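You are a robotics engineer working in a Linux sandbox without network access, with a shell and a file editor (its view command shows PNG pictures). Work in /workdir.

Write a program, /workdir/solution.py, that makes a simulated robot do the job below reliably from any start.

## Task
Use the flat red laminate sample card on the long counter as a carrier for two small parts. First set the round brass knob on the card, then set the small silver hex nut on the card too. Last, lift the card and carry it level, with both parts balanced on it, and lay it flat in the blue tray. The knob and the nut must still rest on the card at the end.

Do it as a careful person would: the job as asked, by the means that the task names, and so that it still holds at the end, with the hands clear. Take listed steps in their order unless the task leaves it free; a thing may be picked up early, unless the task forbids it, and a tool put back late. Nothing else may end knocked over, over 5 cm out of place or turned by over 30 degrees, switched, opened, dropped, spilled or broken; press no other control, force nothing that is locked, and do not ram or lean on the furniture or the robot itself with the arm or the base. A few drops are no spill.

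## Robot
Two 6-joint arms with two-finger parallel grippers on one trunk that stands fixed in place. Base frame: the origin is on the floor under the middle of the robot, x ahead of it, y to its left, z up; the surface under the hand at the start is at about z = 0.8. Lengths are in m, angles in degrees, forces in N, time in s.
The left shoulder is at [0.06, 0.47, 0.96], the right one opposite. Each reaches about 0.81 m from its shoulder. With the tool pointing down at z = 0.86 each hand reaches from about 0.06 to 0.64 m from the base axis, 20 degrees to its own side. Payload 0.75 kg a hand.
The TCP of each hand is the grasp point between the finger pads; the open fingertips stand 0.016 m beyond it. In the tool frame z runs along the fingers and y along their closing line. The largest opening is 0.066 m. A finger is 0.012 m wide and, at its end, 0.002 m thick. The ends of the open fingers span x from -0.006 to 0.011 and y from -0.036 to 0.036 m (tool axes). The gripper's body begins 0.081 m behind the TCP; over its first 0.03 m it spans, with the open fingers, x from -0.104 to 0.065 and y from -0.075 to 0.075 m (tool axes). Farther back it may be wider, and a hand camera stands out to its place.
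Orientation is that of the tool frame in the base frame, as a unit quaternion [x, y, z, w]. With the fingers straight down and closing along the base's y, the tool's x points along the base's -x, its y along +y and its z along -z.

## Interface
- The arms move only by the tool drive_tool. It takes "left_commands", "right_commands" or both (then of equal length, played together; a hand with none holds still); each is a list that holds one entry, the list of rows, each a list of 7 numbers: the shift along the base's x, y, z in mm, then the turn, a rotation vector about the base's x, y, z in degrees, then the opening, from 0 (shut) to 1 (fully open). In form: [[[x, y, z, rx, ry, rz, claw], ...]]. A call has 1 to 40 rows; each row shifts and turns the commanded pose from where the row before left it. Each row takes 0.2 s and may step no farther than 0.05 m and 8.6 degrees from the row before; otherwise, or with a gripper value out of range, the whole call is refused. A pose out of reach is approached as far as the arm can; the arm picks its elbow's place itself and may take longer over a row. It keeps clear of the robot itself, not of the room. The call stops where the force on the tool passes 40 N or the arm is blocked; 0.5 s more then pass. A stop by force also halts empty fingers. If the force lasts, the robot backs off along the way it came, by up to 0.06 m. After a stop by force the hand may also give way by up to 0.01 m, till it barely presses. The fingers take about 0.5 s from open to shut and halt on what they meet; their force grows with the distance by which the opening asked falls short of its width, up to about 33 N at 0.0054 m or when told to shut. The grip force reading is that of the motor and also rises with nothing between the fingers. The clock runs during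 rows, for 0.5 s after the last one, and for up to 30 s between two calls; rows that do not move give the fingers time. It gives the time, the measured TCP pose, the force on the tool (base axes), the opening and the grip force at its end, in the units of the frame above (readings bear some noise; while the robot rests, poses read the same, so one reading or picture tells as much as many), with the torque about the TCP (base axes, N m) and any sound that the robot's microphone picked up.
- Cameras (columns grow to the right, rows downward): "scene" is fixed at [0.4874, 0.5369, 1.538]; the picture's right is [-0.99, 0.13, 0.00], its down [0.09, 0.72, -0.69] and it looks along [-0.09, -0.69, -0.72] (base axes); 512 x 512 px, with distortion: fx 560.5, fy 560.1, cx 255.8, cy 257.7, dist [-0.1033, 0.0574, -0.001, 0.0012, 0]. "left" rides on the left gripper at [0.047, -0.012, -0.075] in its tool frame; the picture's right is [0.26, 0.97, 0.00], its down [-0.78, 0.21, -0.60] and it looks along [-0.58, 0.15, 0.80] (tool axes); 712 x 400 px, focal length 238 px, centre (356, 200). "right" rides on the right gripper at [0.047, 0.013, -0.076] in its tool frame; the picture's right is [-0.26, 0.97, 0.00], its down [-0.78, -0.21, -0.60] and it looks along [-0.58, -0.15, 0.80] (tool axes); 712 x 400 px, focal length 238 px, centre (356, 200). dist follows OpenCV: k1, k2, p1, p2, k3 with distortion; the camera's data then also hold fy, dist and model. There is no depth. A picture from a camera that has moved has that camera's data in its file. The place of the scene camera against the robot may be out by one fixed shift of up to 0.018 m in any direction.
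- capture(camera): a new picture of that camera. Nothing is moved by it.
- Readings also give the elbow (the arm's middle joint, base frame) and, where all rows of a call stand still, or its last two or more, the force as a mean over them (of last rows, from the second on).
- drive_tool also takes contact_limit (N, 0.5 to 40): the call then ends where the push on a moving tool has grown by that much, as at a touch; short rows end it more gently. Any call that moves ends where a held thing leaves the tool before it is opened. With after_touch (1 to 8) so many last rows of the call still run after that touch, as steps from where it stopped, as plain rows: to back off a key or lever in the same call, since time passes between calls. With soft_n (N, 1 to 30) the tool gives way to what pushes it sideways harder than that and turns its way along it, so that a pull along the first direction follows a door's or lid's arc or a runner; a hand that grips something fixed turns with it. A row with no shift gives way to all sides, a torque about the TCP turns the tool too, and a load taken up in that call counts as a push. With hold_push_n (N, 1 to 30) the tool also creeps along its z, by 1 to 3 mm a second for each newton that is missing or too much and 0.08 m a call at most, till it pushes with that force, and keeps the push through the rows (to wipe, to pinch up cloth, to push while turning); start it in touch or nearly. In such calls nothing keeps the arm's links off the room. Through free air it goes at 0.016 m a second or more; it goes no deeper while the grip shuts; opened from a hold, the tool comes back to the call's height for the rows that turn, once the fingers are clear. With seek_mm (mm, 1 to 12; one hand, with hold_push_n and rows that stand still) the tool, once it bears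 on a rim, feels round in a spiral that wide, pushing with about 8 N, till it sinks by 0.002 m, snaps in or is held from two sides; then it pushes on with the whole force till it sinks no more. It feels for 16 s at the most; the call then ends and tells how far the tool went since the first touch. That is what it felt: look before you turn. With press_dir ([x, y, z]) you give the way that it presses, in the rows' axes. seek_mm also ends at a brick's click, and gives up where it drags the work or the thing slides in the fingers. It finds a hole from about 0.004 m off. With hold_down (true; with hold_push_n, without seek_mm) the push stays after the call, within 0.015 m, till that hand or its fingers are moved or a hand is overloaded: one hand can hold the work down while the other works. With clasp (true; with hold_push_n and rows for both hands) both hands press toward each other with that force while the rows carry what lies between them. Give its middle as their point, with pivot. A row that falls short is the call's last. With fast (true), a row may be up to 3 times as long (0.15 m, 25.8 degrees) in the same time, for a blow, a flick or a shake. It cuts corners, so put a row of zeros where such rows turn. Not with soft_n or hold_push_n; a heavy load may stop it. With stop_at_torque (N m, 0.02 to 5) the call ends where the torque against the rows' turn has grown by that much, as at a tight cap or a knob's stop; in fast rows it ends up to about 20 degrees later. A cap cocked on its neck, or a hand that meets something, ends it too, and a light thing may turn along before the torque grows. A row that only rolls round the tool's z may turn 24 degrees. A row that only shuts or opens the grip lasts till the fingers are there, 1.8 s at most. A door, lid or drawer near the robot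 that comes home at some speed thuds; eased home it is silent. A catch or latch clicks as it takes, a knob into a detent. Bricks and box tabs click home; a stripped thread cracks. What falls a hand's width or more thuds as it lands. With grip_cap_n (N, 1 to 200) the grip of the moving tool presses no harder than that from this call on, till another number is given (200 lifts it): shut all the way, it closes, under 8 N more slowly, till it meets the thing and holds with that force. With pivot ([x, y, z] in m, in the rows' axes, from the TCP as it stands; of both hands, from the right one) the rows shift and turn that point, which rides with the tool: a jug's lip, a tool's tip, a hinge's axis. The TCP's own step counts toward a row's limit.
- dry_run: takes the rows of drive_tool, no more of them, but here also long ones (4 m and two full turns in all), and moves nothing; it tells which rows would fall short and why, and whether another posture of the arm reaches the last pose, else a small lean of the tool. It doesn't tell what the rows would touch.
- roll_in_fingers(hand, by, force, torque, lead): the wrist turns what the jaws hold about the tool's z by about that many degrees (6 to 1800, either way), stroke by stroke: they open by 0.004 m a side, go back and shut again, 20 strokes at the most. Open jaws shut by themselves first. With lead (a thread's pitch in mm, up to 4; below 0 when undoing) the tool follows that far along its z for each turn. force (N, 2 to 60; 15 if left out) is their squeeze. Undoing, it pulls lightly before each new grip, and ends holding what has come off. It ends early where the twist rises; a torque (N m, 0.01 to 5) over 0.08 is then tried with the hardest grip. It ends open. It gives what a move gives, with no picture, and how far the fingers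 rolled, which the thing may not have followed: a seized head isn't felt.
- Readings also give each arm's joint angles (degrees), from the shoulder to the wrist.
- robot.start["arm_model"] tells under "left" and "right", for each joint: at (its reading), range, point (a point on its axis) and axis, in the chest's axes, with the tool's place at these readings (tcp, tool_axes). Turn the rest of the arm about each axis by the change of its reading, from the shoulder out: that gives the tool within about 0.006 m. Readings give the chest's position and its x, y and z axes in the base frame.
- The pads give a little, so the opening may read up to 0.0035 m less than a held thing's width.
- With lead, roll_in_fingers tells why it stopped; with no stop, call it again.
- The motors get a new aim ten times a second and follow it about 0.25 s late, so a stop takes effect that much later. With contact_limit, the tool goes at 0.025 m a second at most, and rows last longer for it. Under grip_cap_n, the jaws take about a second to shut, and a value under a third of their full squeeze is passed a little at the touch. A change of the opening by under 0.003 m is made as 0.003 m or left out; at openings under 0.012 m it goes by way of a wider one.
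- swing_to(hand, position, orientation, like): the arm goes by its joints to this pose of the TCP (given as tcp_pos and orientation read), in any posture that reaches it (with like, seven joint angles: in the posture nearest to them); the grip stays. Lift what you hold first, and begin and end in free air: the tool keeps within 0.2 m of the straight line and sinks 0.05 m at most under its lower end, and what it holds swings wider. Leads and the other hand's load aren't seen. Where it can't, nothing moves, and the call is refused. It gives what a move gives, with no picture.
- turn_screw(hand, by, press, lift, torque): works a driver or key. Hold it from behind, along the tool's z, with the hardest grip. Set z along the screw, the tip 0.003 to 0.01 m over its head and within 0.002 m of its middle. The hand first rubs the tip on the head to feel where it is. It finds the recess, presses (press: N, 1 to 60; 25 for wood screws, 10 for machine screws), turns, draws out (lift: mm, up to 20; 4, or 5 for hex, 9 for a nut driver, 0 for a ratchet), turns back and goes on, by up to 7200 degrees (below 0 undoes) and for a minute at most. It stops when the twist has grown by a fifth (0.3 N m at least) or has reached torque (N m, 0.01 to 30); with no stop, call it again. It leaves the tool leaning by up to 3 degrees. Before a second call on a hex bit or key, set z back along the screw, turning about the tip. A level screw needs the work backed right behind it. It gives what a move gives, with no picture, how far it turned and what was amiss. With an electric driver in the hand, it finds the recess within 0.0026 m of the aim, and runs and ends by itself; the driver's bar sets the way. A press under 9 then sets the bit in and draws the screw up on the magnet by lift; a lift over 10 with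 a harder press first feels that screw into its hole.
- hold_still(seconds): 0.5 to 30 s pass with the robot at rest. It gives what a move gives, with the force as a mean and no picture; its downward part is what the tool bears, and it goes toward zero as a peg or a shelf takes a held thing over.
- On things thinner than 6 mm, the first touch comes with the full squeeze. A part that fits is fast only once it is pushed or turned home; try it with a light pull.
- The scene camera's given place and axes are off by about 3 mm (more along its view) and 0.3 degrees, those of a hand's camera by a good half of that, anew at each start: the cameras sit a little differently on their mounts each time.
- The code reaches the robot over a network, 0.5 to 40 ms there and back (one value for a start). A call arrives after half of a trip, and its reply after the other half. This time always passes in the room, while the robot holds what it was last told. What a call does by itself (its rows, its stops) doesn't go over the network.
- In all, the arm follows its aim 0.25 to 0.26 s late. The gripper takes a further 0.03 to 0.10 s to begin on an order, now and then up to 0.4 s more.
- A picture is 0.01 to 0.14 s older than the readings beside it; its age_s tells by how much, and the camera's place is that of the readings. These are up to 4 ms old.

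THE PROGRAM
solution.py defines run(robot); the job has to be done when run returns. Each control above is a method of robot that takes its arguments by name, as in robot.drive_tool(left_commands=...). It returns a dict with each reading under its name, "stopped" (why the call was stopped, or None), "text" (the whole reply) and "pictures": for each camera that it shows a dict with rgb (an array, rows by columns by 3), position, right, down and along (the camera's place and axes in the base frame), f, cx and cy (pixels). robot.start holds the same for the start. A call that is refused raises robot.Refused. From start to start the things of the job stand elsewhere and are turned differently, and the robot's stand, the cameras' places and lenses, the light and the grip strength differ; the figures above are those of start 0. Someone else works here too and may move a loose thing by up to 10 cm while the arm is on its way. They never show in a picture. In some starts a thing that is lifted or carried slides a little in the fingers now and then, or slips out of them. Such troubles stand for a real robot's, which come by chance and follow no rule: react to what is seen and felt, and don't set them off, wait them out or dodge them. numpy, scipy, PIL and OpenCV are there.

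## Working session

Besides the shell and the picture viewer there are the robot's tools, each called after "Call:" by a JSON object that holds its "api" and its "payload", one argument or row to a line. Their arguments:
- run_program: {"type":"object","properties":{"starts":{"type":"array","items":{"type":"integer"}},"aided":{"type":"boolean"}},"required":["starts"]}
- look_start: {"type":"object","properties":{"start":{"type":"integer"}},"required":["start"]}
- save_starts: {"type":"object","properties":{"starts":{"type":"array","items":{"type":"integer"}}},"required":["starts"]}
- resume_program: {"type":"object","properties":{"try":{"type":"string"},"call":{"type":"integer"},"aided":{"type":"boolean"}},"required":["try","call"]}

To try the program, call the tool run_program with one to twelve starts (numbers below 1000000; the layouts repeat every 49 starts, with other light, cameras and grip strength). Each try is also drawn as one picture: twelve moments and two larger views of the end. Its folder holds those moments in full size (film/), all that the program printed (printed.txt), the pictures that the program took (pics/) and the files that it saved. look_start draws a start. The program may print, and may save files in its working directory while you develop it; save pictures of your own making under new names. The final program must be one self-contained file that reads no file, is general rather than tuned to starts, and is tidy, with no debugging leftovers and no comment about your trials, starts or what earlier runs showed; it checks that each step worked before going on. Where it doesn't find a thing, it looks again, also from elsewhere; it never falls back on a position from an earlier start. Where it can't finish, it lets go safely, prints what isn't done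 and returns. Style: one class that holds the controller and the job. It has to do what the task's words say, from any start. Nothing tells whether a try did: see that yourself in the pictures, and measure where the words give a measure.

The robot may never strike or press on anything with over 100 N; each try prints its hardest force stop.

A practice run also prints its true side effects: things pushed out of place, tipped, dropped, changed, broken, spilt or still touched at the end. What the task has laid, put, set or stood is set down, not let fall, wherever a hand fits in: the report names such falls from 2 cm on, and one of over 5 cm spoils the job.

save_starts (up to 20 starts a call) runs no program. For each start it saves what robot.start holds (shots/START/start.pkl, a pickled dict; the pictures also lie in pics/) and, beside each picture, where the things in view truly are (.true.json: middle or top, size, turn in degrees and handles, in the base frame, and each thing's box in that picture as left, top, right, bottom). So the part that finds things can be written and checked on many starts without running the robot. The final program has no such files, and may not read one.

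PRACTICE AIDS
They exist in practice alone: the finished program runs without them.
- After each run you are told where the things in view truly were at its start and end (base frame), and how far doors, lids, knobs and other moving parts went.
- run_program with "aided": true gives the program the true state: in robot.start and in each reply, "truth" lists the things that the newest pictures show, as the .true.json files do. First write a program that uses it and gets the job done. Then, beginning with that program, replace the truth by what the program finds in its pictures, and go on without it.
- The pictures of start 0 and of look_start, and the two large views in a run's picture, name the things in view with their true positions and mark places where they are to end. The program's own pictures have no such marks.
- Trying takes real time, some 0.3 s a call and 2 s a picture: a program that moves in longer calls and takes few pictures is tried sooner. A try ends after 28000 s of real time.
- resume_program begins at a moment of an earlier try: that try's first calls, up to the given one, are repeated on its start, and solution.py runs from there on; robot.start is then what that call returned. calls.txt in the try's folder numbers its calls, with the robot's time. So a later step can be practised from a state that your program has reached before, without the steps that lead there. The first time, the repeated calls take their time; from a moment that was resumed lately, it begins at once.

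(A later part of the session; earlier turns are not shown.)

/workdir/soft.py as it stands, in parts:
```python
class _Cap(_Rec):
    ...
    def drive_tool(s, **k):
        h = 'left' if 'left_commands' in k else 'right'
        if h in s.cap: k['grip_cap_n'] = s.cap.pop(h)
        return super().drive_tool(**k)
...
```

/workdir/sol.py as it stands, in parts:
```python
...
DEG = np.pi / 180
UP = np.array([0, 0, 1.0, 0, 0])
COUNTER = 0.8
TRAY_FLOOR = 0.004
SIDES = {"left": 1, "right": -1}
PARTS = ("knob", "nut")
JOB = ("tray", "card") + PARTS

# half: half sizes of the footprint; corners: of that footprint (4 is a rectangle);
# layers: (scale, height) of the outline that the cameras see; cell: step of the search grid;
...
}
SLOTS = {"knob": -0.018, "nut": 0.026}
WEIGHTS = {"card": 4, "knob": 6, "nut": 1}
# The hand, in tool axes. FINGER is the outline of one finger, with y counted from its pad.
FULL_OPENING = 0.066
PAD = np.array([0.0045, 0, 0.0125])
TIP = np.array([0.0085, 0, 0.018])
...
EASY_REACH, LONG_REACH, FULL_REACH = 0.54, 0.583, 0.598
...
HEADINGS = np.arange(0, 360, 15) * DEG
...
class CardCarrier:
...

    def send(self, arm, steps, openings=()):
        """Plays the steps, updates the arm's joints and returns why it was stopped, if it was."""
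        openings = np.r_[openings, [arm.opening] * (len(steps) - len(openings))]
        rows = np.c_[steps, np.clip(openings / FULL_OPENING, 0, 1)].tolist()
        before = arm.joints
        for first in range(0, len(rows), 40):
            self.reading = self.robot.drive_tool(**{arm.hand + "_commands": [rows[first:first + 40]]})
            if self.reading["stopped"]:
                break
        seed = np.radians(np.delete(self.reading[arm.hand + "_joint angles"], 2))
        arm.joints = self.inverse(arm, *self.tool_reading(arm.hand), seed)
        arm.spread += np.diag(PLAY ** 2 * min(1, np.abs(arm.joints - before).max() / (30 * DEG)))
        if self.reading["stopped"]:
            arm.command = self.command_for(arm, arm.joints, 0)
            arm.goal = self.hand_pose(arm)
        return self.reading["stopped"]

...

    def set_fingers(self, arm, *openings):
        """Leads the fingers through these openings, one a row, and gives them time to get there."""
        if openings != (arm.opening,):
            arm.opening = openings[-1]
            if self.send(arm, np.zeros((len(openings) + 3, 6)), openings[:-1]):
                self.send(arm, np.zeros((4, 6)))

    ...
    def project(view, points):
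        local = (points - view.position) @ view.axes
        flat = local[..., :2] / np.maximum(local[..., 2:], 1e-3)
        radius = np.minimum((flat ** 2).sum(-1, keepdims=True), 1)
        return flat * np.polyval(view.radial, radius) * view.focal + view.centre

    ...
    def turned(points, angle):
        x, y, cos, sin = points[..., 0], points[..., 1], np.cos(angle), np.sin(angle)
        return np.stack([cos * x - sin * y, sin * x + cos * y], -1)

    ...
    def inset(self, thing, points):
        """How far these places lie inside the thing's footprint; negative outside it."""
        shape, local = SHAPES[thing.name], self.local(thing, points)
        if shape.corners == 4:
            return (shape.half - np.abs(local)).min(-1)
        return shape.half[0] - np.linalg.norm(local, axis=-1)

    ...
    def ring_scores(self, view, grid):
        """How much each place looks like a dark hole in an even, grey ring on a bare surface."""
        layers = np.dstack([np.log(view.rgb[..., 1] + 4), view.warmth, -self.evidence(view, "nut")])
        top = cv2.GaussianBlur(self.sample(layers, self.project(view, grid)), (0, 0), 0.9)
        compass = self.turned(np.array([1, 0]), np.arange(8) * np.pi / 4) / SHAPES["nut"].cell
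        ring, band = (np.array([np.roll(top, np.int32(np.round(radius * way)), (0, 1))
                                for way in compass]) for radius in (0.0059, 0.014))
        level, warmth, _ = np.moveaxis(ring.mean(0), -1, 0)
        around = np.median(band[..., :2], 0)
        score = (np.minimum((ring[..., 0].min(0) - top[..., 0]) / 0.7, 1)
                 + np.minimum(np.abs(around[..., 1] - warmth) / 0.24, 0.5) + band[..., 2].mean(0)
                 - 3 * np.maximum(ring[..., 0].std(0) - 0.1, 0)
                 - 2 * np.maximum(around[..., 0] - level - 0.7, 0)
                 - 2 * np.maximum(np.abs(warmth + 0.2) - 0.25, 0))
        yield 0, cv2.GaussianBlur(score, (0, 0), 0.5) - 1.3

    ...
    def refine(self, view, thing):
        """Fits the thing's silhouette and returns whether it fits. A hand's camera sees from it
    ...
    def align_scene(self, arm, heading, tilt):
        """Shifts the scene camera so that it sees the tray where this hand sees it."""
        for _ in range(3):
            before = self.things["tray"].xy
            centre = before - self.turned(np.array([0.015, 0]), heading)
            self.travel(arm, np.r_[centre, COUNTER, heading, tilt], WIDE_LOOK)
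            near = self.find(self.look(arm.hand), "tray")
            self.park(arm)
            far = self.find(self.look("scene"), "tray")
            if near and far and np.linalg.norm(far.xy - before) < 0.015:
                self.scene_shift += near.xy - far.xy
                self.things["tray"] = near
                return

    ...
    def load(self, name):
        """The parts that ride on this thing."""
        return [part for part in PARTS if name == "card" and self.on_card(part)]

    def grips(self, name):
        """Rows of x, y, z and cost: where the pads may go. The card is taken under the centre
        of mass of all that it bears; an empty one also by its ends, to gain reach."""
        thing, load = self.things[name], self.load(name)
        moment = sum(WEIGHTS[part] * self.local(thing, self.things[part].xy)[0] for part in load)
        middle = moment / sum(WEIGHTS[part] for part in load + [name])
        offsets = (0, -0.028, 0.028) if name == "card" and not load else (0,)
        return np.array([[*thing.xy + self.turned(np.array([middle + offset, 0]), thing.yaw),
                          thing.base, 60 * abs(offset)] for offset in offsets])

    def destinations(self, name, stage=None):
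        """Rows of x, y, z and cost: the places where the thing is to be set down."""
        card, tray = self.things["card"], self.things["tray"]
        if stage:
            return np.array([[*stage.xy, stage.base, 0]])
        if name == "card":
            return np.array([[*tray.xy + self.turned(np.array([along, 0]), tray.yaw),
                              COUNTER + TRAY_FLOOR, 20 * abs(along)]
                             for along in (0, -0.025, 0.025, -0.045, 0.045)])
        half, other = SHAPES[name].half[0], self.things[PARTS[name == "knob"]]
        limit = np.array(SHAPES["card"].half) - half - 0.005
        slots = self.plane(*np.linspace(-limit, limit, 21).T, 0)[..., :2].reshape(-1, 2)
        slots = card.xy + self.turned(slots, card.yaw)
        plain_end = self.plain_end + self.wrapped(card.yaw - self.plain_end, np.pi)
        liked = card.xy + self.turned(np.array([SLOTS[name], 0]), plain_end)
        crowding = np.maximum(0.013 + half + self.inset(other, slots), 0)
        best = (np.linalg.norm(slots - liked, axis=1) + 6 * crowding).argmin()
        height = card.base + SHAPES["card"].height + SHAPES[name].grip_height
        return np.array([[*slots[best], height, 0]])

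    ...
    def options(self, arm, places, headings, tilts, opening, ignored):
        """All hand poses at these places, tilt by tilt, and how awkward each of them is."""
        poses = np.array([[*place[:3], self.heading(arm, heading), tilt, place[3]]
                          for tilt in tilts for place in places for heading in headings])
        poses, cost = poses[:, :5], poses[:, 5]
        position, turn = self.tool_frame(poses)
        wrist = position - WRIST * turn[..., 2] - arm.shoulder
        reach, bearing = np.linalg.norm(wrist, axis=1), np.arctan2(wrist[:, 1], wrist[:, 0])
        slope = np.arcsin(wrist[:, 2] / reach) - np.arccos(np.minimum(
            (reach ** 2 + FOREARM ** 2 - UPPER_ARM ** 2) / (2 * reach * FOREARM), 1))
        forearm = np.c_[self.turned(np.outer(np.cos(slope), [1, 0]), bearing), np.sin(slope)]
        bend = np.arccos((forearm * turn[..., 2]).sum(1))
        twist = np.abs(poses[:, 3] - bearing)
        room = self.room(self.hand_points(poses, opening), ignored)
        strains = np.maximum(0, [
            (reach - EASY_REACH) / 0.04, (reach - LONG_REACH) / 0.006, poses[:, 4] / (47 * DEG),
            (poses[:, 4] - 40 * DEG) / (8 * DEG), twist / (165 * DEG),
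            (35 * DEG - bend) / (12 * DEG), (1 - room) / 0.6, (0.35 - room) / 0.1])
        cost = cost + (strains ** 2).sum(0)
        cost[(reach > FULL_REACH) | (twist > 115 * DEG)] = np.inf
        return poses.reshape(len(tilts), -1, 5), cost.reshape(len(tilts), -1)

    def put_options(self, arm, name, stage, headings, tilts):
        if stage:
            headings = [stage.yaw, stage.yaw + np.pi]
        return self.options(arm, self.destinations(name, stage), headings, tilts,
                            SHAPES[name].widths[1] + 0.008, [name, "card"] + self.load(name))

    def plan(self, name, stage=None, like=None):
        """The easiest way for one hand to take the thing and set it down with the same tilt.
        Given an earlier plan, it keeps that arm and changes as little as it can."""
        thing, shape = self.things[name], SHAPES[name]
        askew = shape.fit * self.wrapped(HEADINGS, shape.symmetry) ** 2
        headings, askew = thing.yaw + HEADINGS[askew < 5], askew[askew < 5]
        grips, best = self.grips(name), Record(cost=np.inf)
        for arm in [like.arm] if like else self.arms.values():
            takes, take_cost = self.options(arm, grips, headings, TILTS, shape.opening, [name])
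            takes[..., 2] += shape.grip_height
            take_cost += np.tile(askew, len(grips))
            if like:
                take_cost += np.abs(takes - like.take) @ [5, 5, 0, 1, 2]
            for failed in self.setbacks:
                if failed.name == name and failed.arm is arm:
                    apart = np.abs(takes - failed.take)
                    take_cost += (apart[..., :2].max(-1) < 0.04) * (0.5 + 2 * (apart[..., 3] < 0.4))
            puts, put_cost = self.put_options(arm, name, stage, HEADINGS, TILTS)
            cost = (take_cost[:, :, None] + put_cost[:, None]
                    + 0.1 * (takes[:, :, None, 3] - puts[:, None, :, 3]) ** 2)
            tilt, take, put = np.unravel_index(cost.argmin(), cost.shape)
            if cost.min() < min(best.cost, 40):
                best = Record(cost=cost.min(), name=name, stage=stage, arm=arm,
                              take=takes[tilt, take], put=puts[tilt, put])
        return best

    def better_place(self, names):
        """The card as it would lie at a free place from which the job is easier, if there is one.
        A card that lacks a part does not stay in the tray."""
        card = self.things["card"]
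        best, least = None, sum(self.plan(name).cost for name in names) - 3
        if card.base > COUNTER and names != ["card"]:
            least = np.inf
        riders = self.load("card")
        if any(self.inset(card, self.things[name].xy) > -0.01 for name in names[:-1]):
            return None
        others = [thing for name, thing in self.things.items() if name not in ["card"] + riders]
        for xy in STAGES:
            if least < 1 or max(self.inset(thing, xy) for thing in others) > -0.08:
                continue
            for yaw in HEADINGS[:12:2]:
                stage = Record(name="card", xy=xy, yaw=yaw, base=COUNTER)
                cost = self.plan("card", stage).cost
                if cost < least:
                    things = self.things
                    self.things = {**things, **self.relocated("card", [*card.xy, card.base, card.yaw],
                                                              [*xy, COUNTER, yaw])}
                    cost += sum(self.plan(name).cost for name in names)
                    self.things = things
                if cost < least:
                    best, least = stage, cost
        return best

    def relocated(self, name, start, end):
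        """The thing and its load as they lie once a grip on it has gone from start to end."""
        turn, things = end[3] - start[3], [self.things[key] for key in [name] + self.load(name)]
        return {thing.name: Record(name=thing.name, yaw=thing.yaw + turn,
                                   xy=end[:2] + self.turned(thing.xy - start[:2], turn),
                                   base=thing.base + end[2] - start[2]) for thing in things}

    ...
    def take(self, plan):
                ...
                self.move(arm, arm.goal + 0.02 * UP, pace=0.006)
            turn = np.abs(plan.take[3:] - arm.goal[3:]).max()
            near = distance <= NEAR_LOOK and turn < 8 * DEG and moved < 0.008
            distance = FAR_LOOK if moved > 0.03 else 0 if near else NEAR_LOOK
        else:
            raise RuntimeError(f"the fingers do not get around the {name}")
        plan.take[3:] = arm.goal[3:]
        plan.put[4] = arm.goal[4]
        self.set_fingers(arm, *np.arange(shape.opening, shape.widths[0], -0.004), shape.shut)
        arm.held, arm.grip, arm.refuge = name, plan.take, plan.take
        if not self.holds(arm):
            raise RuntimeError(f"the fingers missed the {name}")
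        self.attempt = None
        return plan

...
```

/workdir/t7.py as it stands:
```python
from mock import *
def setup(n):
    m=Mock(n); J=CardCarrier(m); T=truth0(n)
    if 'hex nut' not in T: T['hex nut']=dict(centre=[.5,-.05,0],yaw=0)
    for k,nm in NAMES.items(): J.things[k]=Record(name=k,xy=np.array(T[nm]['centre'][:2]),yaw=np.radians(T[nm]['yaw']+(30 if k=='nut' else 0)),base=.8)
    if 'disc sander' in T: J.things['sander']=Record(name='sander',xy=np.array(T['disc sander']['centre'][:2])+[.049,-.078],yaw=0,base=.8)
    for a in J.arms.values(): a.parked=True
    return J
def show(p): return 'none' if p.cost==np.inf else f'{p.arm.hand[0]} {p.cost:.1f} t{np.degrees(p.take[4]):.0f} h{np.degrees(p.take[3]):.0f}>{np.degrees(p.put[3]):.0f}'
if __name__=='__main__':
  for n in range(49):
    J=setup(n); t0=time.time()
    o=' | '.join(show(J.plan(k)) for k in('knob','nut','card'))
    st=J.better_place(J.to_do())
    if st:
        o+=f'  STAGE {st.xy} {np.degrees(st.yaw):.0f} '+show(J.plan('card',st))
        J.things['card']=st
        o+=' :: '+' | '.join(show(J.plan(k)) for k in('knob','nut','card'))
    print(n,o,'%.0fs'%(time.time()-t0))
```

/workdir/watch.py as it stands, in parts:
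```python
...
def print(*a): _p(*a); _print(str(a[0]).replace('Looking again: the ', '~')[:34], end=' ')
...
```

```bash
cd /workdir; python - <<'EOF'
s=open('sol.py').read()
def rep(a,b,n=1):
    global s
    assert s.count(a)==n,(a,s.count(a))
    s=s.replace(a,b)
i=s.index('# half: half sizes'); j=s.index('SLOTS = {')
s=s[:i]+'''FULL_OPENING, FULL_SQUEEZE = 0.066, 200

# Size: half sizes and corners of the footprint, height, and the margin that the hand keeps.
# Look: layers (scale, height) of the outline that the cameras see, cell and turns of the search
#   grid, tolerance of the edges in pixels, and the score from which a match is certain.
# Grip: the opening before it and the one to shut to, the squeeze in newtons, the height of the
#   fingertips, the widths that tell a hold, and the cost of a grip that is askew to the symmetry.
SHAPES = {
    "card": Record(
        half=(0.0425, 0.0275), corners=4, height=0.006, margin=0.012,
        layers=((1, 0), (1, 0.006)), cell=0.002, turns=np.arange(0, 180, 5) * DEG, tolerance=0.7,
        opening=FULL_OPENING, shut=0.047, squeeze=15, grip_height=0, widths=(0.05, 0.0562),
        askew=1e3, symmetry=np.pi),
    "knob": Record(
        half=(0.016, 0.016), corners=36, height=0.026, margin=0.012,
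        layers=((1, 0), (1, 0.0055), (0.8, 0.0085)), cell=0.0015, turns=[0], tolerance=1.5,
        certain=0.7,
        opening=0.05, shut=0, squeeze=FULL_SQUEEZE, grip_height=0.0145, widths=(0.008, 0.019),
        askew=0, symmetry=np.pi),
    "nut": Record(
        half=(0.0092, 0.0092), corners=6, height=0.007, margin=0.012,
        layers=((1, 0.007),), cell=0.001, turns=[0], tolerance=0.9, certain=0.8,
        opening=0.034, shut=0, squeeze=FULL_SQUEEZE, grip_height=0, widths=(0.011, 0.02),
        askew=10, symmetry=np.pi / 3),
    "tray": Record(
        half=(0.13, 0.08), corners=4, height=0.04, margin=0.025,
        layers=((1, 0), (1, 0.04)), cell=0.004, turns=np.arange(0, 180, 4) * DEG, tolerance=1.5),
    "sander": Record(
        half=(0.061, 0.061), corners=36, height=0.118, margin=0.05,
        layers=((1, 0.112),), cell=0.004, turns=[0]),
}
# Where along the card each part goes, counted toward its plain end, and the relative weights.
'''+s[j:]
rep('''JOB = ("tray", "card") + PARTS

FULL_OPENING''','''JOB = ("tray", "card") + PARTS
FULL_OPENING''')
rep('FULL_OPENING = 0.066\nPAD','PAD')
rep('askew = shape.fit *','askew = shape.askew *')
rep('''    def send(self, arm, steps, openings=()):''','''    def send(self, arm, steps, openings=(), **options):''')
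rep('''            self.reading = self.robot.drive_tool(**{arm.hand + "_commands": [rows[first:first + 40]]})
''','''            commands = {arm.hand + "_commands": [rows[first:first + 40]]}
            self.reading = self.robot.drive_tool(**commands, **options)
''')
rep('''    def set_fingers(self, arm, *openings):''','''    def set_fingers(self, arm, *openings, squeeze=FULL_SQUEEZE):''')
rep('''            if self.send(arm, np.zeros((len(openings) + 3, 6)), openings[:-1]):
''','''            rows = len(openings) + (3 if squeeze == FULL_SQUEEZE else 6)
            if self.send(arm, np.zeros((rows, 6)), openings[:-1], grip_cap_n=squeeze):
''')
rep('''        self.set_fingers(arm, *np.arange(shape.opening, shape.widths[0], -0.004), shape.shut)
''','''        self.set_fingers(arm, *np.arange(shape.opening, shape.widths[0], -0.004), shape.shut,
                         squeeze=shape.squeeze)
''')
rep('cost[(reach > FULL_REACH) | (twist > 115 * DEG)] = np.inf','cost[(reach > FULL_REACH) | (twist > 115 * DEG) | (room < 0.05)] = np.inf')
rep('SHAPES[name].widths[1] + 0.008,','SHAPES[name].widths[1] + 0.009,')
rep('''            for yaw in HEADINGS[:12:2]:
                stage = Record(name="card", xy=xy, yaw=yaw, base=COUNTER)
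                cost = self.plan("card", stage).cost
                if cost < least:
                    things = self.things
                    self.things = {**things, **self.relocated("card", [*card.xy, card.base, card.yaw],
                                                              [*xy, COUNTER, yaw])}
''','''            way = np.linspace(card.xy, xy, 20)
            passes_over = max(self.inset(thing, way).max() for thing in others) > -0.04
            for yaw in HEADINGS[:12:2]:
                stage = Record(name="card", xy=xy, yaw=yaw, base=COUNTER)
                cost = self.plan("card", stage).cost + 2 * passes_over
                if cost < least:
                    things, start = self.things, [*card.xy, card.base, card.yaw]
                    self.things = {**things, **self.relocated("card", start, [*xy, COUNTER, yaw])}
''')
open('sol.py','w').write(s)
EOF
awk 'length>100{print FILENAME": "FNR": "length": "$0}' sol.py; cat mock.py; cp sol.py sol_v6.py; python - <<'EOF'
import pickle,glob,numpy as np
W=[]
for f in sorted(glob.glob('/workdir/runs/018*/trace.txt')):
    for l in open(f):
        if 'GRIP' in l and float(l.split()[1][1:])>45: print(f[14:26],l[:24])
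EOF
```

```text
sol.py: 187: 101:         """The tool pose to ask for, so that joints which are going this way stop at these angles."""
sol.py: 429: 102:                 return ((self.project(lens, points - state) - found) * normals).sum(-1).ravel()[clear]
sol.py: 517: 101:         spokes = np.linspace(0.006, 0.011, 11)[:, None, None] * np.c_[np.cos(angles), np.sin(angles)]
sol.py: 569: 104:         cover = np.einsum("psc,pc->ps", colour - outer[:, None], inner - outer) / contrast[:, None] ** 2
sol.py: 612: 102:         return (not view.arm and thing.name in PARTS) or self.refine(view, thing) or thing.score > 1.1
sol.py: 717: 101:         """Whether the part rests well on the card; once the nut is there, a little may hang over."""
import pickle,glob,json,numpy as np,cv2,importlib,sys,time
import sol
from sol import *
np.set_printoptions(precision=2,suppress=True,linewidth=200)
NAMES={'card':'laminate sample','knob':'cabinet knob','nut':'hex nut','tray':'parts tray'}
class Mock:
    def __init__(s,n): s.start=pickle.load(open(f'shots/{n}/start.pkl','rb')); s.pic=None
    def capture(s,camera): return {'pictures':{camera:s.pic or s.start['pictures'][camera]}}
def truth0(n):
    T={}
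    for c in ['scene','left','right']:
        for t in json.load(open(f'shots/{n}/pics/000_{c}.true.json'))['things']: T.setdefault(t['name'],t)
    return T
def err(th,t):
    per={'card':180,'tray':180,'nut':60,'knob':1e-9}[th.name]
    return (th.xy-t['centre'][:2])*1000,(np.degrees(th.yaw)-t['yaw']+per/2)%per-per/2
018_start10/   GRIP w54.4 f11.4 card[
018_start19/   GRIP w54.2 f11.9 card[
018_start19/   GRIP w54.2 f12.3 card[
018_start37/   GRIP w54.2 f11.2 card[
018_start37/   GRIP w54.2 f12.3 card[
018_start38/   GRIP w54.0 f12.6 card[
018_start48/   GRIP w54.2 f11.0 card[
018_start48/   GRIP w54.2 f11.4 card[
018_start5/t   GRIP w54.3 f11.2 card[
018_start59/   GRIP w54.3 f12.0 card[
018_start87/   GRIP w54.3 f11.4 card[
```

```bash
cd /workdir; python - <<'EOF'
import pickle,glob,numpy as np
for pat in ['016','018','019']:
    W=[];F=[]
    for f in sorted(glob.glob(f'/workdir/runs/{pat}*/log.pkl')):
        s,l=pickle.load(open(f,'rb'))
        last=None
        for k,n,a,r in l:
            if k=='drive': last=r
            if k=='move' and r['held']=='card':
                w=last[a+'_width'];
                if w>0.049 and w<0.0575: W.append(w);F.append(last[a+'_finger_force'])
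    print(pat,len(W),np.percentile(W,[0,1,50,99,100]),np.percentile(F,[0,1,5,50,99,100]))
EOF
python - <<'EOF'
s=open('/workdir/sol.py').read()
def rep(a,b,n=1):
    global s
    assert s.count(a)==n,(a,s.count(a))
    s=s.replace(a,b)
rep('"""The tool pose to ask for, so that joints which are going this way stop at these angles."""','"""The tool pose to ask for, so that joints going this way stop at these angles."""')
rep('''                return ((self.project(lens, points - state) - found) * normals).sum(-1).ravel()[clear]
''','''                errors = (self.project(lens, points - state) - found) * normals
                return errors.sum(-1).ravel()[clear]
''')
rep('''        spokes = np.linspace(0.006, 0.011, 11)[:, None, None] * np.c_[np.cos(angles), np.sin(angles)]
''','''        spokes = np.multiply.outer(np.linspace(0.006, 0.011, 11), self.turned(AHEAD, angles))
''')
rep('''        cover = np.einsum("psc,pc->ps", colour - outer[:, None], inner - outer) / contrast[:, None] ** 2
''','''        scale = (inner - outer) / contrast[:, None] ** 2
        cover = np.einsum("psc,pc->ps", colour - outer[:, None], scale)
''')
rep('''        return (not view.arm and thing.name in PARTS) or self.refine(view, thing) or thing.score > 1.1
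''','''        too_small = not view.arm and thing.name in PARTS
        return too_small or self.refine(view, thing) or thing.score > 1.1
''')
rep('"""Whether the part rests well on the card; once the nut is there, a little may hang over."""','"""Whether the part rests well on the card. With the nut there, a little may hang over."""')
rep('UP = np.array([0, 0, 1.0, 0, 0])\n','UP = np.array([0, 0, 1.0, 0, 0])\nAHEAD = np.array([1.0, 0])\n')
rep('self.turned(np.array([1, 0]), np.arange(8)','self.turned(AHEAD, np.arange(8)')
rep('self.turned(np.array([0.015, 0]), heading)','self.turned(0.015 * AHEAD, heading)')
rep('self.turned(np.array([middle + offset, 0]), thing.yaw)','self.turned((middle + offset) * AHEAD, thing.yaw)')
rep('self.turned(np.array([along, 0]), tray.yaw)','self.turned(along * AHEAD, tray.yaw)')
rep('self.turned(np.array([SLOTS[name], 0]), plain_end)','self.turned(SLOTS[name] * AHEAD, plain_end)')
rep('np.outer(np.cos(slope), [1, 0])','np.outer(np.cos(slope), AHEAD)')
open('/workdir/sol.py','w').write(s)
EOF
cd /workdir; awk 'length>100{print FILENAME": "FNR": "length": "$0}' sol.py; cp sol.py sol_v6.py; time python t7.py > t7_v6.txt; cut -c1-170 t7_v6.txt
```

```text
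016 156 [0.0536 0.0536 0.0539 0.054  0.054 ] [23.3   23.355 23.7   29.8   33.1   33.4  ]
018 83 [0.054  0.054  0.0542 0.0544 0.0544] [10.6   10.6   10.71  11.6   12.472 12.8  ]
019 53 [0.0538 0.0538 0.0539 0.054  0.054 ] [29.3   29.352 29.4   30.2   33.144 33.3  ]
0 l 0.7 t20 h20>-45 | l 2.3 t40 h-60>-90 | r 0.3 t15 h12>15 0s
1 l 0.8 t25 h2>-45 | l 1.4 t35 h-50>-60 | r 2.2 t35 h-6>-30 1s
2 l 1.3 t35 h-6>-45 | r 7.3 t45 h71>45 | r 2.3 t40 h36>75 0s
3 r 0.4 t20 h65>60 | r 0.8 t25 h70>75 | r 0.0 t0 h28>15 0s
4 l 0.0 t5 h-62>-60 | l 0.6 t25 h-42>-30 | r 0.0 t0 h35>30 0s
5 l 0.5 t20 h-14>-45 | r 1.0 t30 h28>15 | r 0.6 t15 h97>90 0s
6 l 0.4 t20 h-38>-60 | r 1.0 t25 h9>15 | r 0.2 t0 h-23>0 0s
7 l 0.2 t15 h-36>-45 | r 0.1 t10 h70>60 | r 0.1 t5 h54>30 0s
8 l 0.1 t10 h-54>-60 | r 0.9 t25 h53>45 | r 0.1 t0 h26>30 0s
9 l 1.1 t30 h-35>-45 | l 4.8 t45 h-44>-75 | r 3.4 t35 h55>-15  STAGE [0.38 0.09] 30 r 2.2 t40 h55>30 :: l 0.4 t20 h-50>-45 | r 1.4 t35 h16>60 | r 1.5 t30 h30>-15 2s
10 r 0.1 t10 h54>60 | l 1.3 t35 h-46>-30 | r 0.0 t0 h28>30 0s
11 r 0.3 t15 h57>45 | r 2.2 t40 h36>0 | r 0.1 t0 h70>45 0s
12 l 1.1 t30 h-34>-15 | r 2.9 t40 h51>90 | r 0.4 t15 h24>45 10s
13 l 0.6 t20 h-9>-45 | r 1.0 t30 h19>30 | r 0.2 t5 h74>30 0s
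14 l 0.1 t10 h-57>-60 | l 2.5 t40 h-68>-90 | r 0.1 t5 h11>15 0s
15 l 0.7 t25 h-5>-45 | l 1.2 t30 h-3>-45 | r 4.5 t35 h-7>60  STAGE [0.38 0.  ] 90 l 1.6 t30 h-7>-90 :: l 0.1 t5 h-50>-60 | l 0.2 t15 h-63>-60 | r 0.2 t10 h90>45 5s
16 l 0.5 t20 h-65>-60 | r 0.6 t20 h18>30 | r 0.1 t0 h88>60 0s
17 l 1.6 t35 h-4>-60 | l 3.1 t40 h-27>-30 | r 0.1 t5 h79>45 10s
18 l 0.1 t10 h-50>-45 | l 1.6 t35 h-32>-15 | r 13.8 t45 h-0>90  STAGE [0.38 0.  ] 0 l 0.6 t15 h0>0 :: l 0.1 t10 h-50>-60 | r 0.7 t25 h28>45 | r 0.3 t10 h0>15 6s
19 l 1.7 t30 h36>-60 | r 0.3 t15 h53>75 | r 0.3 t0 h-26>0 0s
20 l 0.0 t5 h-45>-45 | r 0.7 t15 h44>60 | r 0.3 t10 h67>45 0s
21 l 0.0 t0 h-45>-45 | r 1.1 t30 h38>30 | r 1.6 t20 h127>75 0s
22 l 0.3 t15 h-24>-60 | l 1.7 t35 h-55>-90 | r 0.1 t0 h86>45 0s
23 l 0.0 t5 h-37>-45 | l 2.1 t40 h-25>0 | r 4.2 t40 h71>120  STAGE [0.38 0.  ] 90 l 0.4 t10 h-109>-90 :: l 0.1 t5 h-37>-45 | l 2.1 t40 h-25>-15 | r 0.2 t10 h90>60 6s
24 r 1.1 t30 h57>60 | r 0.2 t15 h60>45 | r 0.5 t10 h102>60 0s
25 l 0.9 t20 h56>-15 | l 1.0 t30 h-34>-15 | r 4.3 t30 h81>120  STAGE [0.38 0.03] 60 l 0.7 t15 h-99>-120 :: l 0.9 t20 h56>-15 | l 1.0 t30 h-34>-15 | r 0.4 t15 h60>45 5s
26 l 0.1 t10 h-56>-60 | r 2.3 t40 h19>0 | r 0.3 t5 h3>30 0s
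27 l 0.2 t15 h-54>-60 | l 2.0 t40 h-34>-15 | r 0.3 t5 h-19>15 0s
28 r 0.2 t15 h67>60 | l 0.3 t15 h-43>-60 | r 0.1 t0 h83>45 0s
29 l 0.4 t20 h-62>-45 | l 2.3 t40 h-19>0 | r 7.9 t45 h38>105 4s
30 r 0.7 t25 h71>75 | l 1.1 t30 h-45>-60 | r 0.1 t5 h-1>15 0s
31 r 0.2 t15 h52>45 | r 0.8 t25 h47>75 | r 0.4 t0 h-53>-15 0s
32 r 0.4 t20 h40>45 | r 0.2 t15 h28>45 | r 1.6 t20 h113>105 0s
33 r 5.6 t45 h61>75 | r 1.3 t30 h63>45 | r 1.2 t25 h56>60  STAGE [ 0.38 -0.06] 90 r 1.0 t30 h56>90 :: l 0.9 t20 h31>-45 | r 0.6 t20 h63>60 | r 0.1 t0 h90>60 1s
34 l 0.3 t15 h-56>-60 | r 0.3 t15 h63>60 | r 0.2 t0 h-22>0 0s
35 r 0.4 t20 h58>45 | r 4.0 t45 h44>75 | r 0.7 t25 h55>60 6s
36 l 0.1 t10 h-36>-45 | r 0.6 t25 h58>60 | r 0.2 t10 h74>45 0s
37 r 1.4 t35 h82>45 | l 3.3 t40 h-19>-45 | r 5.7 t45 h97>75  STAGE [ 0.38 -0.03] 90 l 3.8 t45 h-83>-90 :: l 0.2 t10 h-53>-60 | l 1.0 t30 h-34>-45 | r 0.1 t5 h90>60 5s
38 l 0.8 t25 h-34>-45 | r 2.4 t35 h40>45 | r 1.9 t35 h75>105 9s
39 l 0.6 t20 h-13>-60 | r 0.1 t10 h52>60 | r 0.0 t0 h25>30 0s
40 l 2.1 t40 h8>-45 | l 3.9 t40 h-27>-45 | r 0.9 t20 h7>45  STAGE [ 0.38 -0.03] 30 r 0.7 t25 h7>30 :: l 0.8 t20 h23>-30 | l 2.1 t40 h-27>-15 | r 0.0 t5 h30>30 10s
41 l 1.4 t35 h-80>-45 | l 2.5 t40 h6>-45 | none  STAGE [0.38 0.  ] 90 l 2.3 t40 h-70>-90 :: l 0.1 t5 h-35>-45 | l 0.6 t25 h-54>-60 | r 0.3 t10 h90>60 6s
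42 r 0.7 t25 h57>60 | r 0.3 t15 h36>30 | r 0.2 t0 h91>45 0s
43 l 0.0 t5 h-41>-45 | l 2.6 t40 h-43>15 | l 3.3 t30 h-105>-45 1s
44 r 0.2 t15 h51>45 | l 1.1 t30 h-56>-75 | r 0.6 t20 h71>90 0s
45 l 1.1 t20 h35>-60 | r 0.4 t20 h30>30 | r 0.1 t0 h76>45 0s
46 l 0.6 t20 h-9>-60 | l 0.9 t30 h-56>-60 | r 0.4 t0 h126>60 0s
47 l 0.1 t10 h-44>-60 | l 2.5 t40 h-33>-15 | r 0.0 t0 h34>30 0s
48 l 4.4 t45 h26>-45 | r 0.7 t25 h67>45 | r 2.0 t30 h-21>60  STAGE [ 0.38 -0.12] 0 r 1.8 t30 h-21>0 :: l 1.8 t35 h41>-60 | r 0.2 t10 h67>60 | r 0.1 t0 h0>15 2s
real	1m37.297s
user	1m32.411s
sys	0m4.906s
```

```bash
cd /workdir; cp sol.py solution.py; python -c "import solution"
```

```text
(no output)
```

Call:
{"api": "run_program", "payload": {
  "starts": [100,101,102,103,104,105,106,107,108,109,110,111]
}}

```text
start 100: the program ran to its end; ended at 282 s after 200 calls; force stops 0; side effects: knob tipped; knob on the floor; picture: runs/020_start100/film.png
truly, at the start (base frame, m): cabinet knob middle [0.447, 0.057, 0.813], turned 144.0 degrees; laminate sample middle [0.557, 0.023, 0.803], turned 36.0 degrees; hex nut middle [0.605, -0.079, 0.803], turned 71.0 degrees; parts tray middle [0.43, -0.203, 0.82], turned 168.0 degrees; disc sander middle [0.423, 0.386, 0.856], turned -58.0 degrees; masonry bit middle [0.72, 0.049, 0.805], turned -82.0 degrees
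truly, at the end (base frame, m): laminate sample middle [0.437, -0.09, 0.803], turned -11.0 degrees; hex nut middle [0.406, -0.062, 0.809], turned 24.0 degrees; parts tray middle [0.43, -0.203, 0.82], turned 168.0 degrees; disc sander switch middle [0.426, 0.38, 0.871], slid to -0.0 (shut 0.0, open 0.012); disc sander middle [0.423, 0.386, 0.856], turned -58.0 degrees
truly, parts that move: disc sander switch slides from 0 (shut) to 12 (open) mm: -0 at the start, -0 to -0 on the way, -0 at the end
Looking again: the card slipped out of the fingers.
Looking again: the knob is nowhere to be seen.
Looking again: the knob is nowhere to be seen.
Looking again: the knob is nowhere to be seen.
Not done: the knob is not seen resting on the card.
Not done: the nut is not seen resting on the card.
Not done: the loaded card is not seen lying in the tray.

start 101: the program ran to its end; ended at 163 s after 121 calls; force stops 0; side effects: none; picture: runs/020_start101/film.png
truly, at the start (base frame, m): cabinet knob middle [0.344, 0.071, 0.813], turned 65.0 degrees; laminate sample middle [0.436, -0.139, 0.803], turned -152.0 degrees; hex nut middle [0.499, -0.016, 0.803], turned 100.0 degrees; parts tray middle [0.452, -0.408, 0.82], turned 128.0 degrees; disc sander switch middle [0.376, 0.33, 0.871], slid to -0.0 (shut 0.0, open 0.012); disc sander middle [0.373, 0.336, 0.856], turned -58.0 degrees; masonry bit middle [0.67, -0.001, 0.805], turned -82.0 degrees
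truly, at the end (base frame, m): cabinet knob middle [0.442, -0.413, 0.823], turned 40.0 degrees; laminate sample middle [0.456, -0.408, 0.807], turned -165.0 degrees; hex nut middle [0.478, -0.402, 0.813], turned 47.0 degrees; parts tray middle [0.453, -0.408, 0.82], turned 128.0 degrees; disc sander switch middle [0.376, 0.33, 0.871], slid to -0.0 (shut 0.0, open 0.012); disc sander middle [0.373, 0.336, 0.856], turned -58.0 degrees
truly, parts that move: disc sander switch slides from 0 (shut) to 12 (open) mm: -0 at the start, -0 to -0 on the way, -0 at the end
Done: the card lies in the tray with the knob and the nut on it.

start 102: the program ran to its end; ended at 179 s after 134 calls; force stops 0; side effects: none; picture: runs/020_start102/film.png
truly, at the start (base frame, m): cabinet knob middle [0.316, 0.08, 0.813], turned 88.0 degrees; laminate sample middle [0.305, -0.011, 0.803], turned 35.0 degrees; hex nut middle [0.481, 0.005, 0.803], turned -131.0 degrees; parts tray middle [0.529, -0.315, 0.82], turned -86.0 degrees; disc sander switch middle [0.376, 0.38, 0.871], slid to -0.0 (shut 0.0, open 0.012); disc sander middle [0.373, 0.386, 0.856], turned -58.0 degrees; masonry bit middle [0.67, 0.049, 0.805], turned -82.0 degrees
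truly, at the end (base frame, m): cabinet knob middle [0.548, -0.314, 0.823], turned 86.0 degrees; laminate sample middle [0.531, -0.32, 0.807], turned 29.0 degrees; hex nut middle [0.508, -0.333, 0.813], turned 172.0 degrees; parts tray middle [0.53, -0.315, 0.82], turned -86.0 degrees; disc sander switch middle [0.376, 0.38, 0.871], slid to -0.0 (shut 0.0, open 0.012); disc sander middle [0.373, 0.386, 0.856], turned -58.0 degrees
truly, parts that move: disc sander switch slides from 0 (shut) to 12 (open) mm: -0 at the start, -0 to -0 on the way, -0 at the end
Done: the card lies in the tray with the knob and the nut on it.

start 103: the program ran to its end; ended at 181 s after 139 calls; force stops 0; side effects: none; picture: runs/020_start103/film.png
truly, at the start (base frame, m): cabinet knob middle [0.413, 0.159, 0.813], turned -29.0 degrees; laminate sample middle [0.434, -0.029, 0.803], turned -83.0 degrees; hex nut middle [0.512, -0.007, 0.803], turned -62.0 degrees; parts tray middle [0.475, -0.322, 0.82], turned 28.0 degrees; disc sander middle [0.423, 0.436, 0.856], turned -58.0 degrees; masonry bit middle [0.72, 0.099, 0.805], turned -82.0 degrees
truly, at the end (base frame, m): cabinet knob middle [0.471, -0.321, 0.823], turned -123.0 degrees; laminate sample middle [0.48, -0.309, 0.807], turned -132.0 degrees; hex nut middle [0.498, -0.291, 0.813], turned -108.0 degrees; parts tray middle [0.476, -0.32, 0.82], turned 28.0 degrees; disc sander switch middle [0.426, 0.43, 0.871], slid to -0.0 (shut 0.0, open 0.012); disc sander middle [0.423, 0.436, 0.856], turned -58.0 degrees
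truly, parts that move: disc sander switch slides from 0 (shut) to 12 (open) mm: -0 at the start, -0 to -0 on the way, -0 at the end
Done: the card lies in the tray with the knob and the nut on it.

start 104: the program ran to its end; ended at 167 s after 124 calls; force stops 0; side effects: none; picture: runs/020_start104/film.png
truly, at the start (base frame, m): cabinet knob middle [0.372, 0.05, 0.813], turned -158.0 degrees; laminate sample middle [0.329, -0.091, 0.803], turned 157.0 degrees; hex nut middle [0.555, -0.076, 0.803], turned -81.0 degrees; parts tray middle [0.489, -0.341, 0.82], turned 78.0 degrees; disc sander switch middle [0.376, 0.33, 0.871], slid to -0.0 (shut 0.0, open 0.012); disc sander middle [0.373, 0.336, 0.856], turned -58.0 degrees; masonry bit middle [0.67, -0.001, 0.805], turned -82.0 degrees
truly, at the end (base frame, m): cabinet knob middle [0.48, -0.342, 0.823], turned -141.0 degrees; laminate sample middle [0.497, -0.344, 0.807], turned 180.0 degrees; hex nut middle [0.523, -0.343, 0.813], turned -40.0 degrees; parts tray middle [0.49, -0.34, 0.82], turned 78.0 degrees; disc sander switch middle [0.376, 0.33, 0.871], slid to -0.0 (shut 0.0, open 0.012); disc sander middle [0.373, 0.336, 0.856], turned -58.0 degrees
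truly, parts that move: disc sander switch slides from 0 (shut) to 12 (open) mm: -0 at the start, -0 to -0 on the way, -0 at the end
Done: the card lies in the tray with the knob and the nut on it.

start 105: the program ran to its end; ended at 181 s after 131 calls; force stops 0; side effects: none; picture: runs/020_start105/film.png
truly, at the start (base frame, m): cabinet knob middle [0.429, 0.014, 0.813], turned 69.0 degrees; laminate sample middle [0.345, -0.01, 0.803], turned -126.0 degrees; hex nut middle [0.472, -0.168, 0.803], turned 40.0 degrees; parts tray middle [0.517, -0.368, 0.82], turned -67.0 degrees; disc sander switch middle [0.376, 0.33, 0.871], slid to -0.0 (shut 0.0, open 0.012); disc sander middle [0.373, 0.336, 0.856], turned -58.0 degrees; masonry bit middle [0.67, -0.001, 0.805], turned -82.0 degrees
truly, at the end (base frame, m): cabinet knob middle [0.513, -0.374, 0.823], turned 63.0 degrees; laminate sample middle [0.528, -0.365, 0.807], turned -148.0 degrees; hex nut middle [0.552, -0.351, 0.813], turned 11.0 degrees; parts tray middle [0.519, -0.367, 0.82], turned -67.0 degrees; disc sander switch middle [0.376, 0.33, 0.871], slid to -0.0 (shut 0.0, open 0.012); disc sander middle [0.373, 0.336, 0.856], turned -58.0 degrees
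truly, parts that move: disc sander switch slides from 0 (shut) to 12 (open) mm: -0 at the start, -0 to -0 on the way, -0 at the end
Done: the card lies in the tray with the knob and the nut on it.

start 106: the program ran to its end; ended at 174 s after 124 calls; force stops 0; side effects: none; picture: runs/020_start106/film.png
truly, at the start (base frame, m): cabinet knob middle [0.456, 0.087, 0.813], turned 51.0 degrees; laminate sample middle [0.361, -0.022, 0.803], turned 26.0 degrees; hex nut middle [0.562, -0.069, 0.803], turned -157.0 degrees; parts tray middle [0.479, -0.254, 0.82], turned -130.0 degrees; disc sander switch middle [0.376, 0.38, 0.871], slid to -0.0 (shut 0.0, open 0.012); disc sander middle [0.373, 0.386, 0.856], turned -58.0 degrees; masonry bit middle [0.67, 0.049, 0.805], turned -82.0 degrees
truly, at the end (base frame, m): cabinet knob middle [0.52, -0.336, 0.823], turned 43.0 degrees; laminate sample middle [0.505, -0.339, 0.807], turned 15.0 degrees; hex nut middle [0.48, -0.345, 0.813], turned 154.0 degrees; parts tray middle [0.511, -0.335, 0.82], turned -130.0 degrees; disc sander switch middle [0.376, 0.38, 0.871], slid to -0.0 (shut 0.0, open 0.012); disc sander middle [0.373, 0.386, 0.856], turned -58.0 degrees
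truly, parts that move: disc sander switch slides from 0 (shut) to 12 (open) mm: -0 at the start, -0 to -0 on the way, -0 at the end
Done: the card lies in the tray with the knob and the nut on it.

start 107: the program ran to its end; ended at 229 s after 169 calls; force stops 0; side effects: none; picture: runs/020_start107/film.png
truly, at the start (base frame, m): cabinet knob middle [0.435, -0.011, 0.813], turned -95.0 degrees; laminate sample middle [0.551, 0.032, 0.803], turned -125.0 degrees; hex nut middle [0.57, -0.057, 0.803], turned 166.0 degrees; parts tray middle [0.494, -0.312, 0.82], turned 94.0 degrees; disc sander switch middle [0.376, 0.38, 0.871], slid to -0.0 (shut 0.0, open 0.012); disc sander middle [0.373, 0.386, 0.856], turned -58.0 degrees; masonry bit middle [0.67, 0.049, 0.805], turned -82.0 degrees
truly, at the end (base frame, m): cabinet knob middle [0.485, -0.314, 0.823], turned -124.0 degrees; laminate sample middle [0.501, -0.314, 0.807], turned 165.0 degrees; hex nut middle [0.526, -0.319, 0.813], turned 149.0 degrees; parts tray middle [0.496, -0.312, 0.82], turned 94.0 degrees; disc sander switch middle [0.376, 0.38, 0.871], slid to -0.0 (shut 0.0, open 0.012); disc sander middle [0.373, 0.386, 0.856], turned -58.0 degrees
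truly, parts that move: disc sander switch slides from 0 (shut) to 12 (open) mm: -0 at the start, -0 to -0 on the way, -0 at the end
Done: the card lies in the tray with the knob and the nut on it.

start 108: the program ran to its end; ended at 226 s after 160 calls; force stops 0; side effects: none; picture: runs/020_start108/film.png
truly, at the start (base frame, m): cabinet knob middle [0.347, 0.023, 0.813], turned 54.0 degrees; laminate sample middle [0.334, -0.079, 0.803], turned 28.0 degrees; hex nut middle [0.546, 0.003, 0.803], turned -76.0 degrees; parts tray middle [0.514, -0.244, 0.82], turned 74.0 degrees; disc sander switch middle [0.376, 0.43, 0.871], slid to -0.0 (shut 0.0, open 0.012); masonry bit middle [0.67, 0.099, 0.805], turned -82.0 degrees; disc sander middle [0.373, 0.436, 0.856], turned -58.0 degrees
truly, at the end (base frame, m): cabinet knob middle [0.501, -0.244, 0.823], turned 57.0 degrees; laminate sample middle [0.519, -0.236, 0.807], turned 33.0 degrees; hex nut middle [0.542, -0.222, 0.813], turned 139.0 degrees; parts tray middle [0.514, -0.244, 0.82], turned 74.0 degrees; disc sander switch middle [0.376, 0.43, 0.871], slid to -0.0 (shut 0.0, open 0.012); disc sander middle [0.373, 0.436, 0.856], turned -58.0 degrees
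truly, parts that move: disc sander switch slides from 0 (shut) to 12 (open) mm: -0 at the start, -0 to -0 on the way, -0 at the end
Looking again: the nut slipped out of the fingers.
Done: the card lies in the tray with the knob and the nut on it.

start 109: the program ran to its end; ended at 165 s after 125 calls; force stops 0; side effects: none; picture: runs/020_start109/film.png
truly, at the start (base frame, m): cabinet knob middle [0.421, 0.01, 0.813], turned -18.0 degrees; laminate sample middle [0.434, -0.106, 0.803], turned 69.0 degrees; hex nut middle [0.611, -0.037, 0.803], turned -114.0 degrees; parts tray middle [0.482, -0.327, 0.82], turned 104.0 degrees; disc sander switch middle [0.426, 0.33, 0.871], slid to -0.0 (shut 0.0, open 0.012); disc sander middle [0.423, 0.336, 0.856], turned -58.0 degrees; masonry bit middle [0.72, -0.001, 0.805], turned -82.0 degrees
truly, at the end (base frame, m): cabinet knob middle [0.487, -0.332, 0.823], turned -45.0 degrees; laminate sample middle [0.473, -0.344, 0.807], turned 47.0 degrees; hex nut middle [0.457, -0.363, 0.813], turned -174.0 degrees; parts tray middle [0.483, -0.327, 0.82], turned 104.0 degrees; disc sander switch middle [0.426, 0.33, 0.871], slid to -0.0 (shut 0.0, open 0.012); disc sander middle [0.423, 0.336, 0.856], turned -58.0 degrees
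truly, parts that move: disc sander switch slides from 0 (shut) to 12 (open) mm: -0 at the start, -0 to -0 on the way, -0 at the end
Done: the card lies in the tray with the knob and the nut on it.

start 110: the program ran to its end; ended at 328 s after 223 calls; force stops 0; side effects: none; picture: runs/020_start110/film.png
truly, at the start (base frame, m): cabinet knob middle [0.57, 0.058, 0.813], turned 101.0 degrees; laminate sample middle [0.37, 0.033, 0.803], turned -156.0 degrees; hex nut middle [0.635, -0.058, 0.803], turned 21.0 degrees; parts tray middle [0.464, -0.229, 0.82], turned -12.0 degrees; disc sander middle [0.423, 0.386, 0.856], turned -58.0 degrees
truly, at the end (base frame, m): cabinet knob middle [0.455, -0.244, 0.823], turned 126.0 degrees; laminate sample middle [0.47, -0.229, 0.807], turned -150.0 degrees; hex nut middle [0.489, -0.209, 0.813], turned -17.0 degrees; parts tray middle [0.465, -0.229, 0.82], turned -12.0 degrees; disc sander switch middle [0.426, 0.38, 0.871], slid to -0.0 (shut 0.0, open 0.012); disc sander middle [0.423, 0.386, 0.856], turned -58.0 degrees
truly, parts that move: disc sander switch slides from 0 (shut) to 12 (open) mm: -0 at the start, -0 to -0 on the way, -0 at the end
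Looking again: the nut is not where it was.
Looking again: the card slipped out of the fingers.
Looking again: the card slipped out of the fingers.
Done: the card lies in the tray with the knob and the nut on it.

start 111: the program ran to its end; ended at 218 s after 166 calls; force stops 0; side effects: none; picture: runs/020_start111/film.png
truly, at the start (base frame, m): cabinet knob middle [0.47, 0.129, 0.813], turned 126.0 degrees; laminate sample middle [0.397, -0.03, 0.803], turned 74.0 degrees; hex nut middle [0.571, -0.074, 0.803], turned -71.0 degrees; parts tray middle [0.591, -0.295, 0.82], turned 62.0 degrees; disc sander middle [0.423, 0.386, 0.856], turned -58.0 degrees; masonry bit middle [0.72, 0.049, 0.805], turned -82.0 degrees
truly, at the end (base frame, m): cabinet knob middle [0.599, -0.295, 0.823], turned 82.0 degrees; laminate sample middle [0.584, -0.303, 0.807], turned 45.0 degrees; hex nut middle [0.566, -0.321, 0.813], turned -102.0 degrees; parts tray middle [0.592, -0.295, 0.82], turned 62.0 degrees; disc sander switch middle [0.426, 0.38, 0.871], slid to -0.0 (shut 0.0, open 0.012); disc sander middle [0.423, 0.386, 0.856], turned -58.0 degrees
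truly, parts that move: disc sander switch slides from 0 (shut) to 12 (open) mm: -0 at the start, -0 to -0 on the way, -0 at the end
Looking again: the knob is not where it was.
Done: the card lies in the tray with the knob and the nut on it.
```

View /workdir/runs/020_start100/film.png

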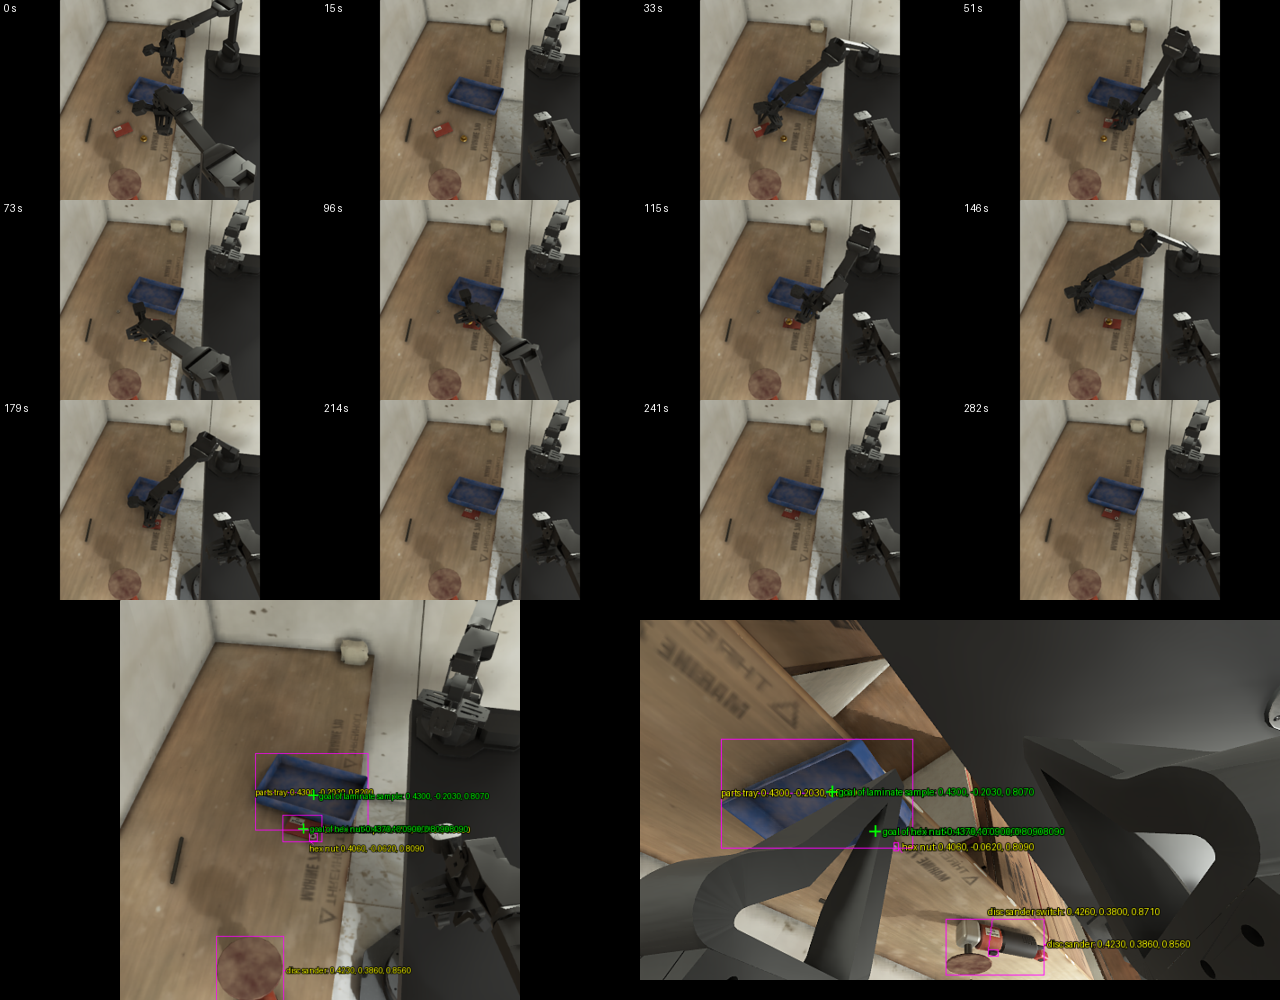

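```bash
cd /workdir; ls runs/020_start100/pics/*.png | xargs -n1 basename | tr '\n' ' '; sed -n 95,135p runs/020_start100/calls.txt | tr '\n' ';'; cat runs/020_start100/printed.txt | head
```

```text
000_left.png 000_right.png 000_scene.png 004_scene.png 007_right.png 009_scene.png 011_left.png 017_right.png 019_right.png 029_right.png 032_scene.png 035_scene.png 053_left.png 059_left.png 062_left.png 075_left.png 080_left.png 100_right.png 103_right.png 109_right.png 111_right.png 122_right.png 134_right.png 139_right.png 154_right.png 156_scene.png 160_right.png 162_right.png 172_right.png 174_scene.png 182_scene.png 184_left.png 186_left.png 188_left.png 192_right.png 194_right.png 196_right.png 199_scene.png 201_left.png 203_left.png 205_left.png 209_right.png 211_right.png 213_right.png 216_scene.png 218_left.png 220_left.png 222_left.png 226_right.png 228_right.png 230_right.png 95 127.3 s drive_tool;96 128.2 s drive_tool;97 129.2 s drive_tool;98 130.1 s drive_tool;99 131.0 s drive_tool;100 131.9 s drive_tool;101 132.8 s drive_tool;102 132.8 s capture;103 134.4 s drive_tool;104 135.5 s drive_tool;105 136.6 s drive_tool;106 137.5 s drive_tool;107 138.4 s drive_tool;108 139.3 s drive_tool;109 140.2 s drive_tool;110 141.2 s drive_tool;111 142.1 s drive_tool;112 143.0 s drive_tool;113 143.0 s capture;114 145.8 s drive_tool;115 146.9 s drive_tool;116 150.4 s drive_tool;117 150.4 s capture;118 151.8 s drive_tool;119 152.9 s drive_tool;120 153.8 s drive_tool;121 154.8 s drive_tool;122 155.7 s drive_tool;123 156.6 s drive_tool;124 157.5 s drive_tool;125 158.4 s drive_tool;126 159.9 s drive_tool;127 162.0 s drive_tool;128 163.9 s drive_tool;129 166.9 s drive_tool;130 166.9 s capture;131 169.9 s drive_tool;132 169.9 s capture;133 173.3 s drive_tool;134 174.8 s drive_tool;135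 176.2 s drive_tool;Looking again: the card slipped out of the fingers.
Looking again: the knob is nowhere to be seen.
Looking again: the knob is nowhere to be seen.
Looking again: the knob is nowhere to be seen.
Not done: the knob is not seen resting on the card.
Not done: the nut is not seen resting on the card.
Not done: the loaded card is not seen lying in the tray.
```

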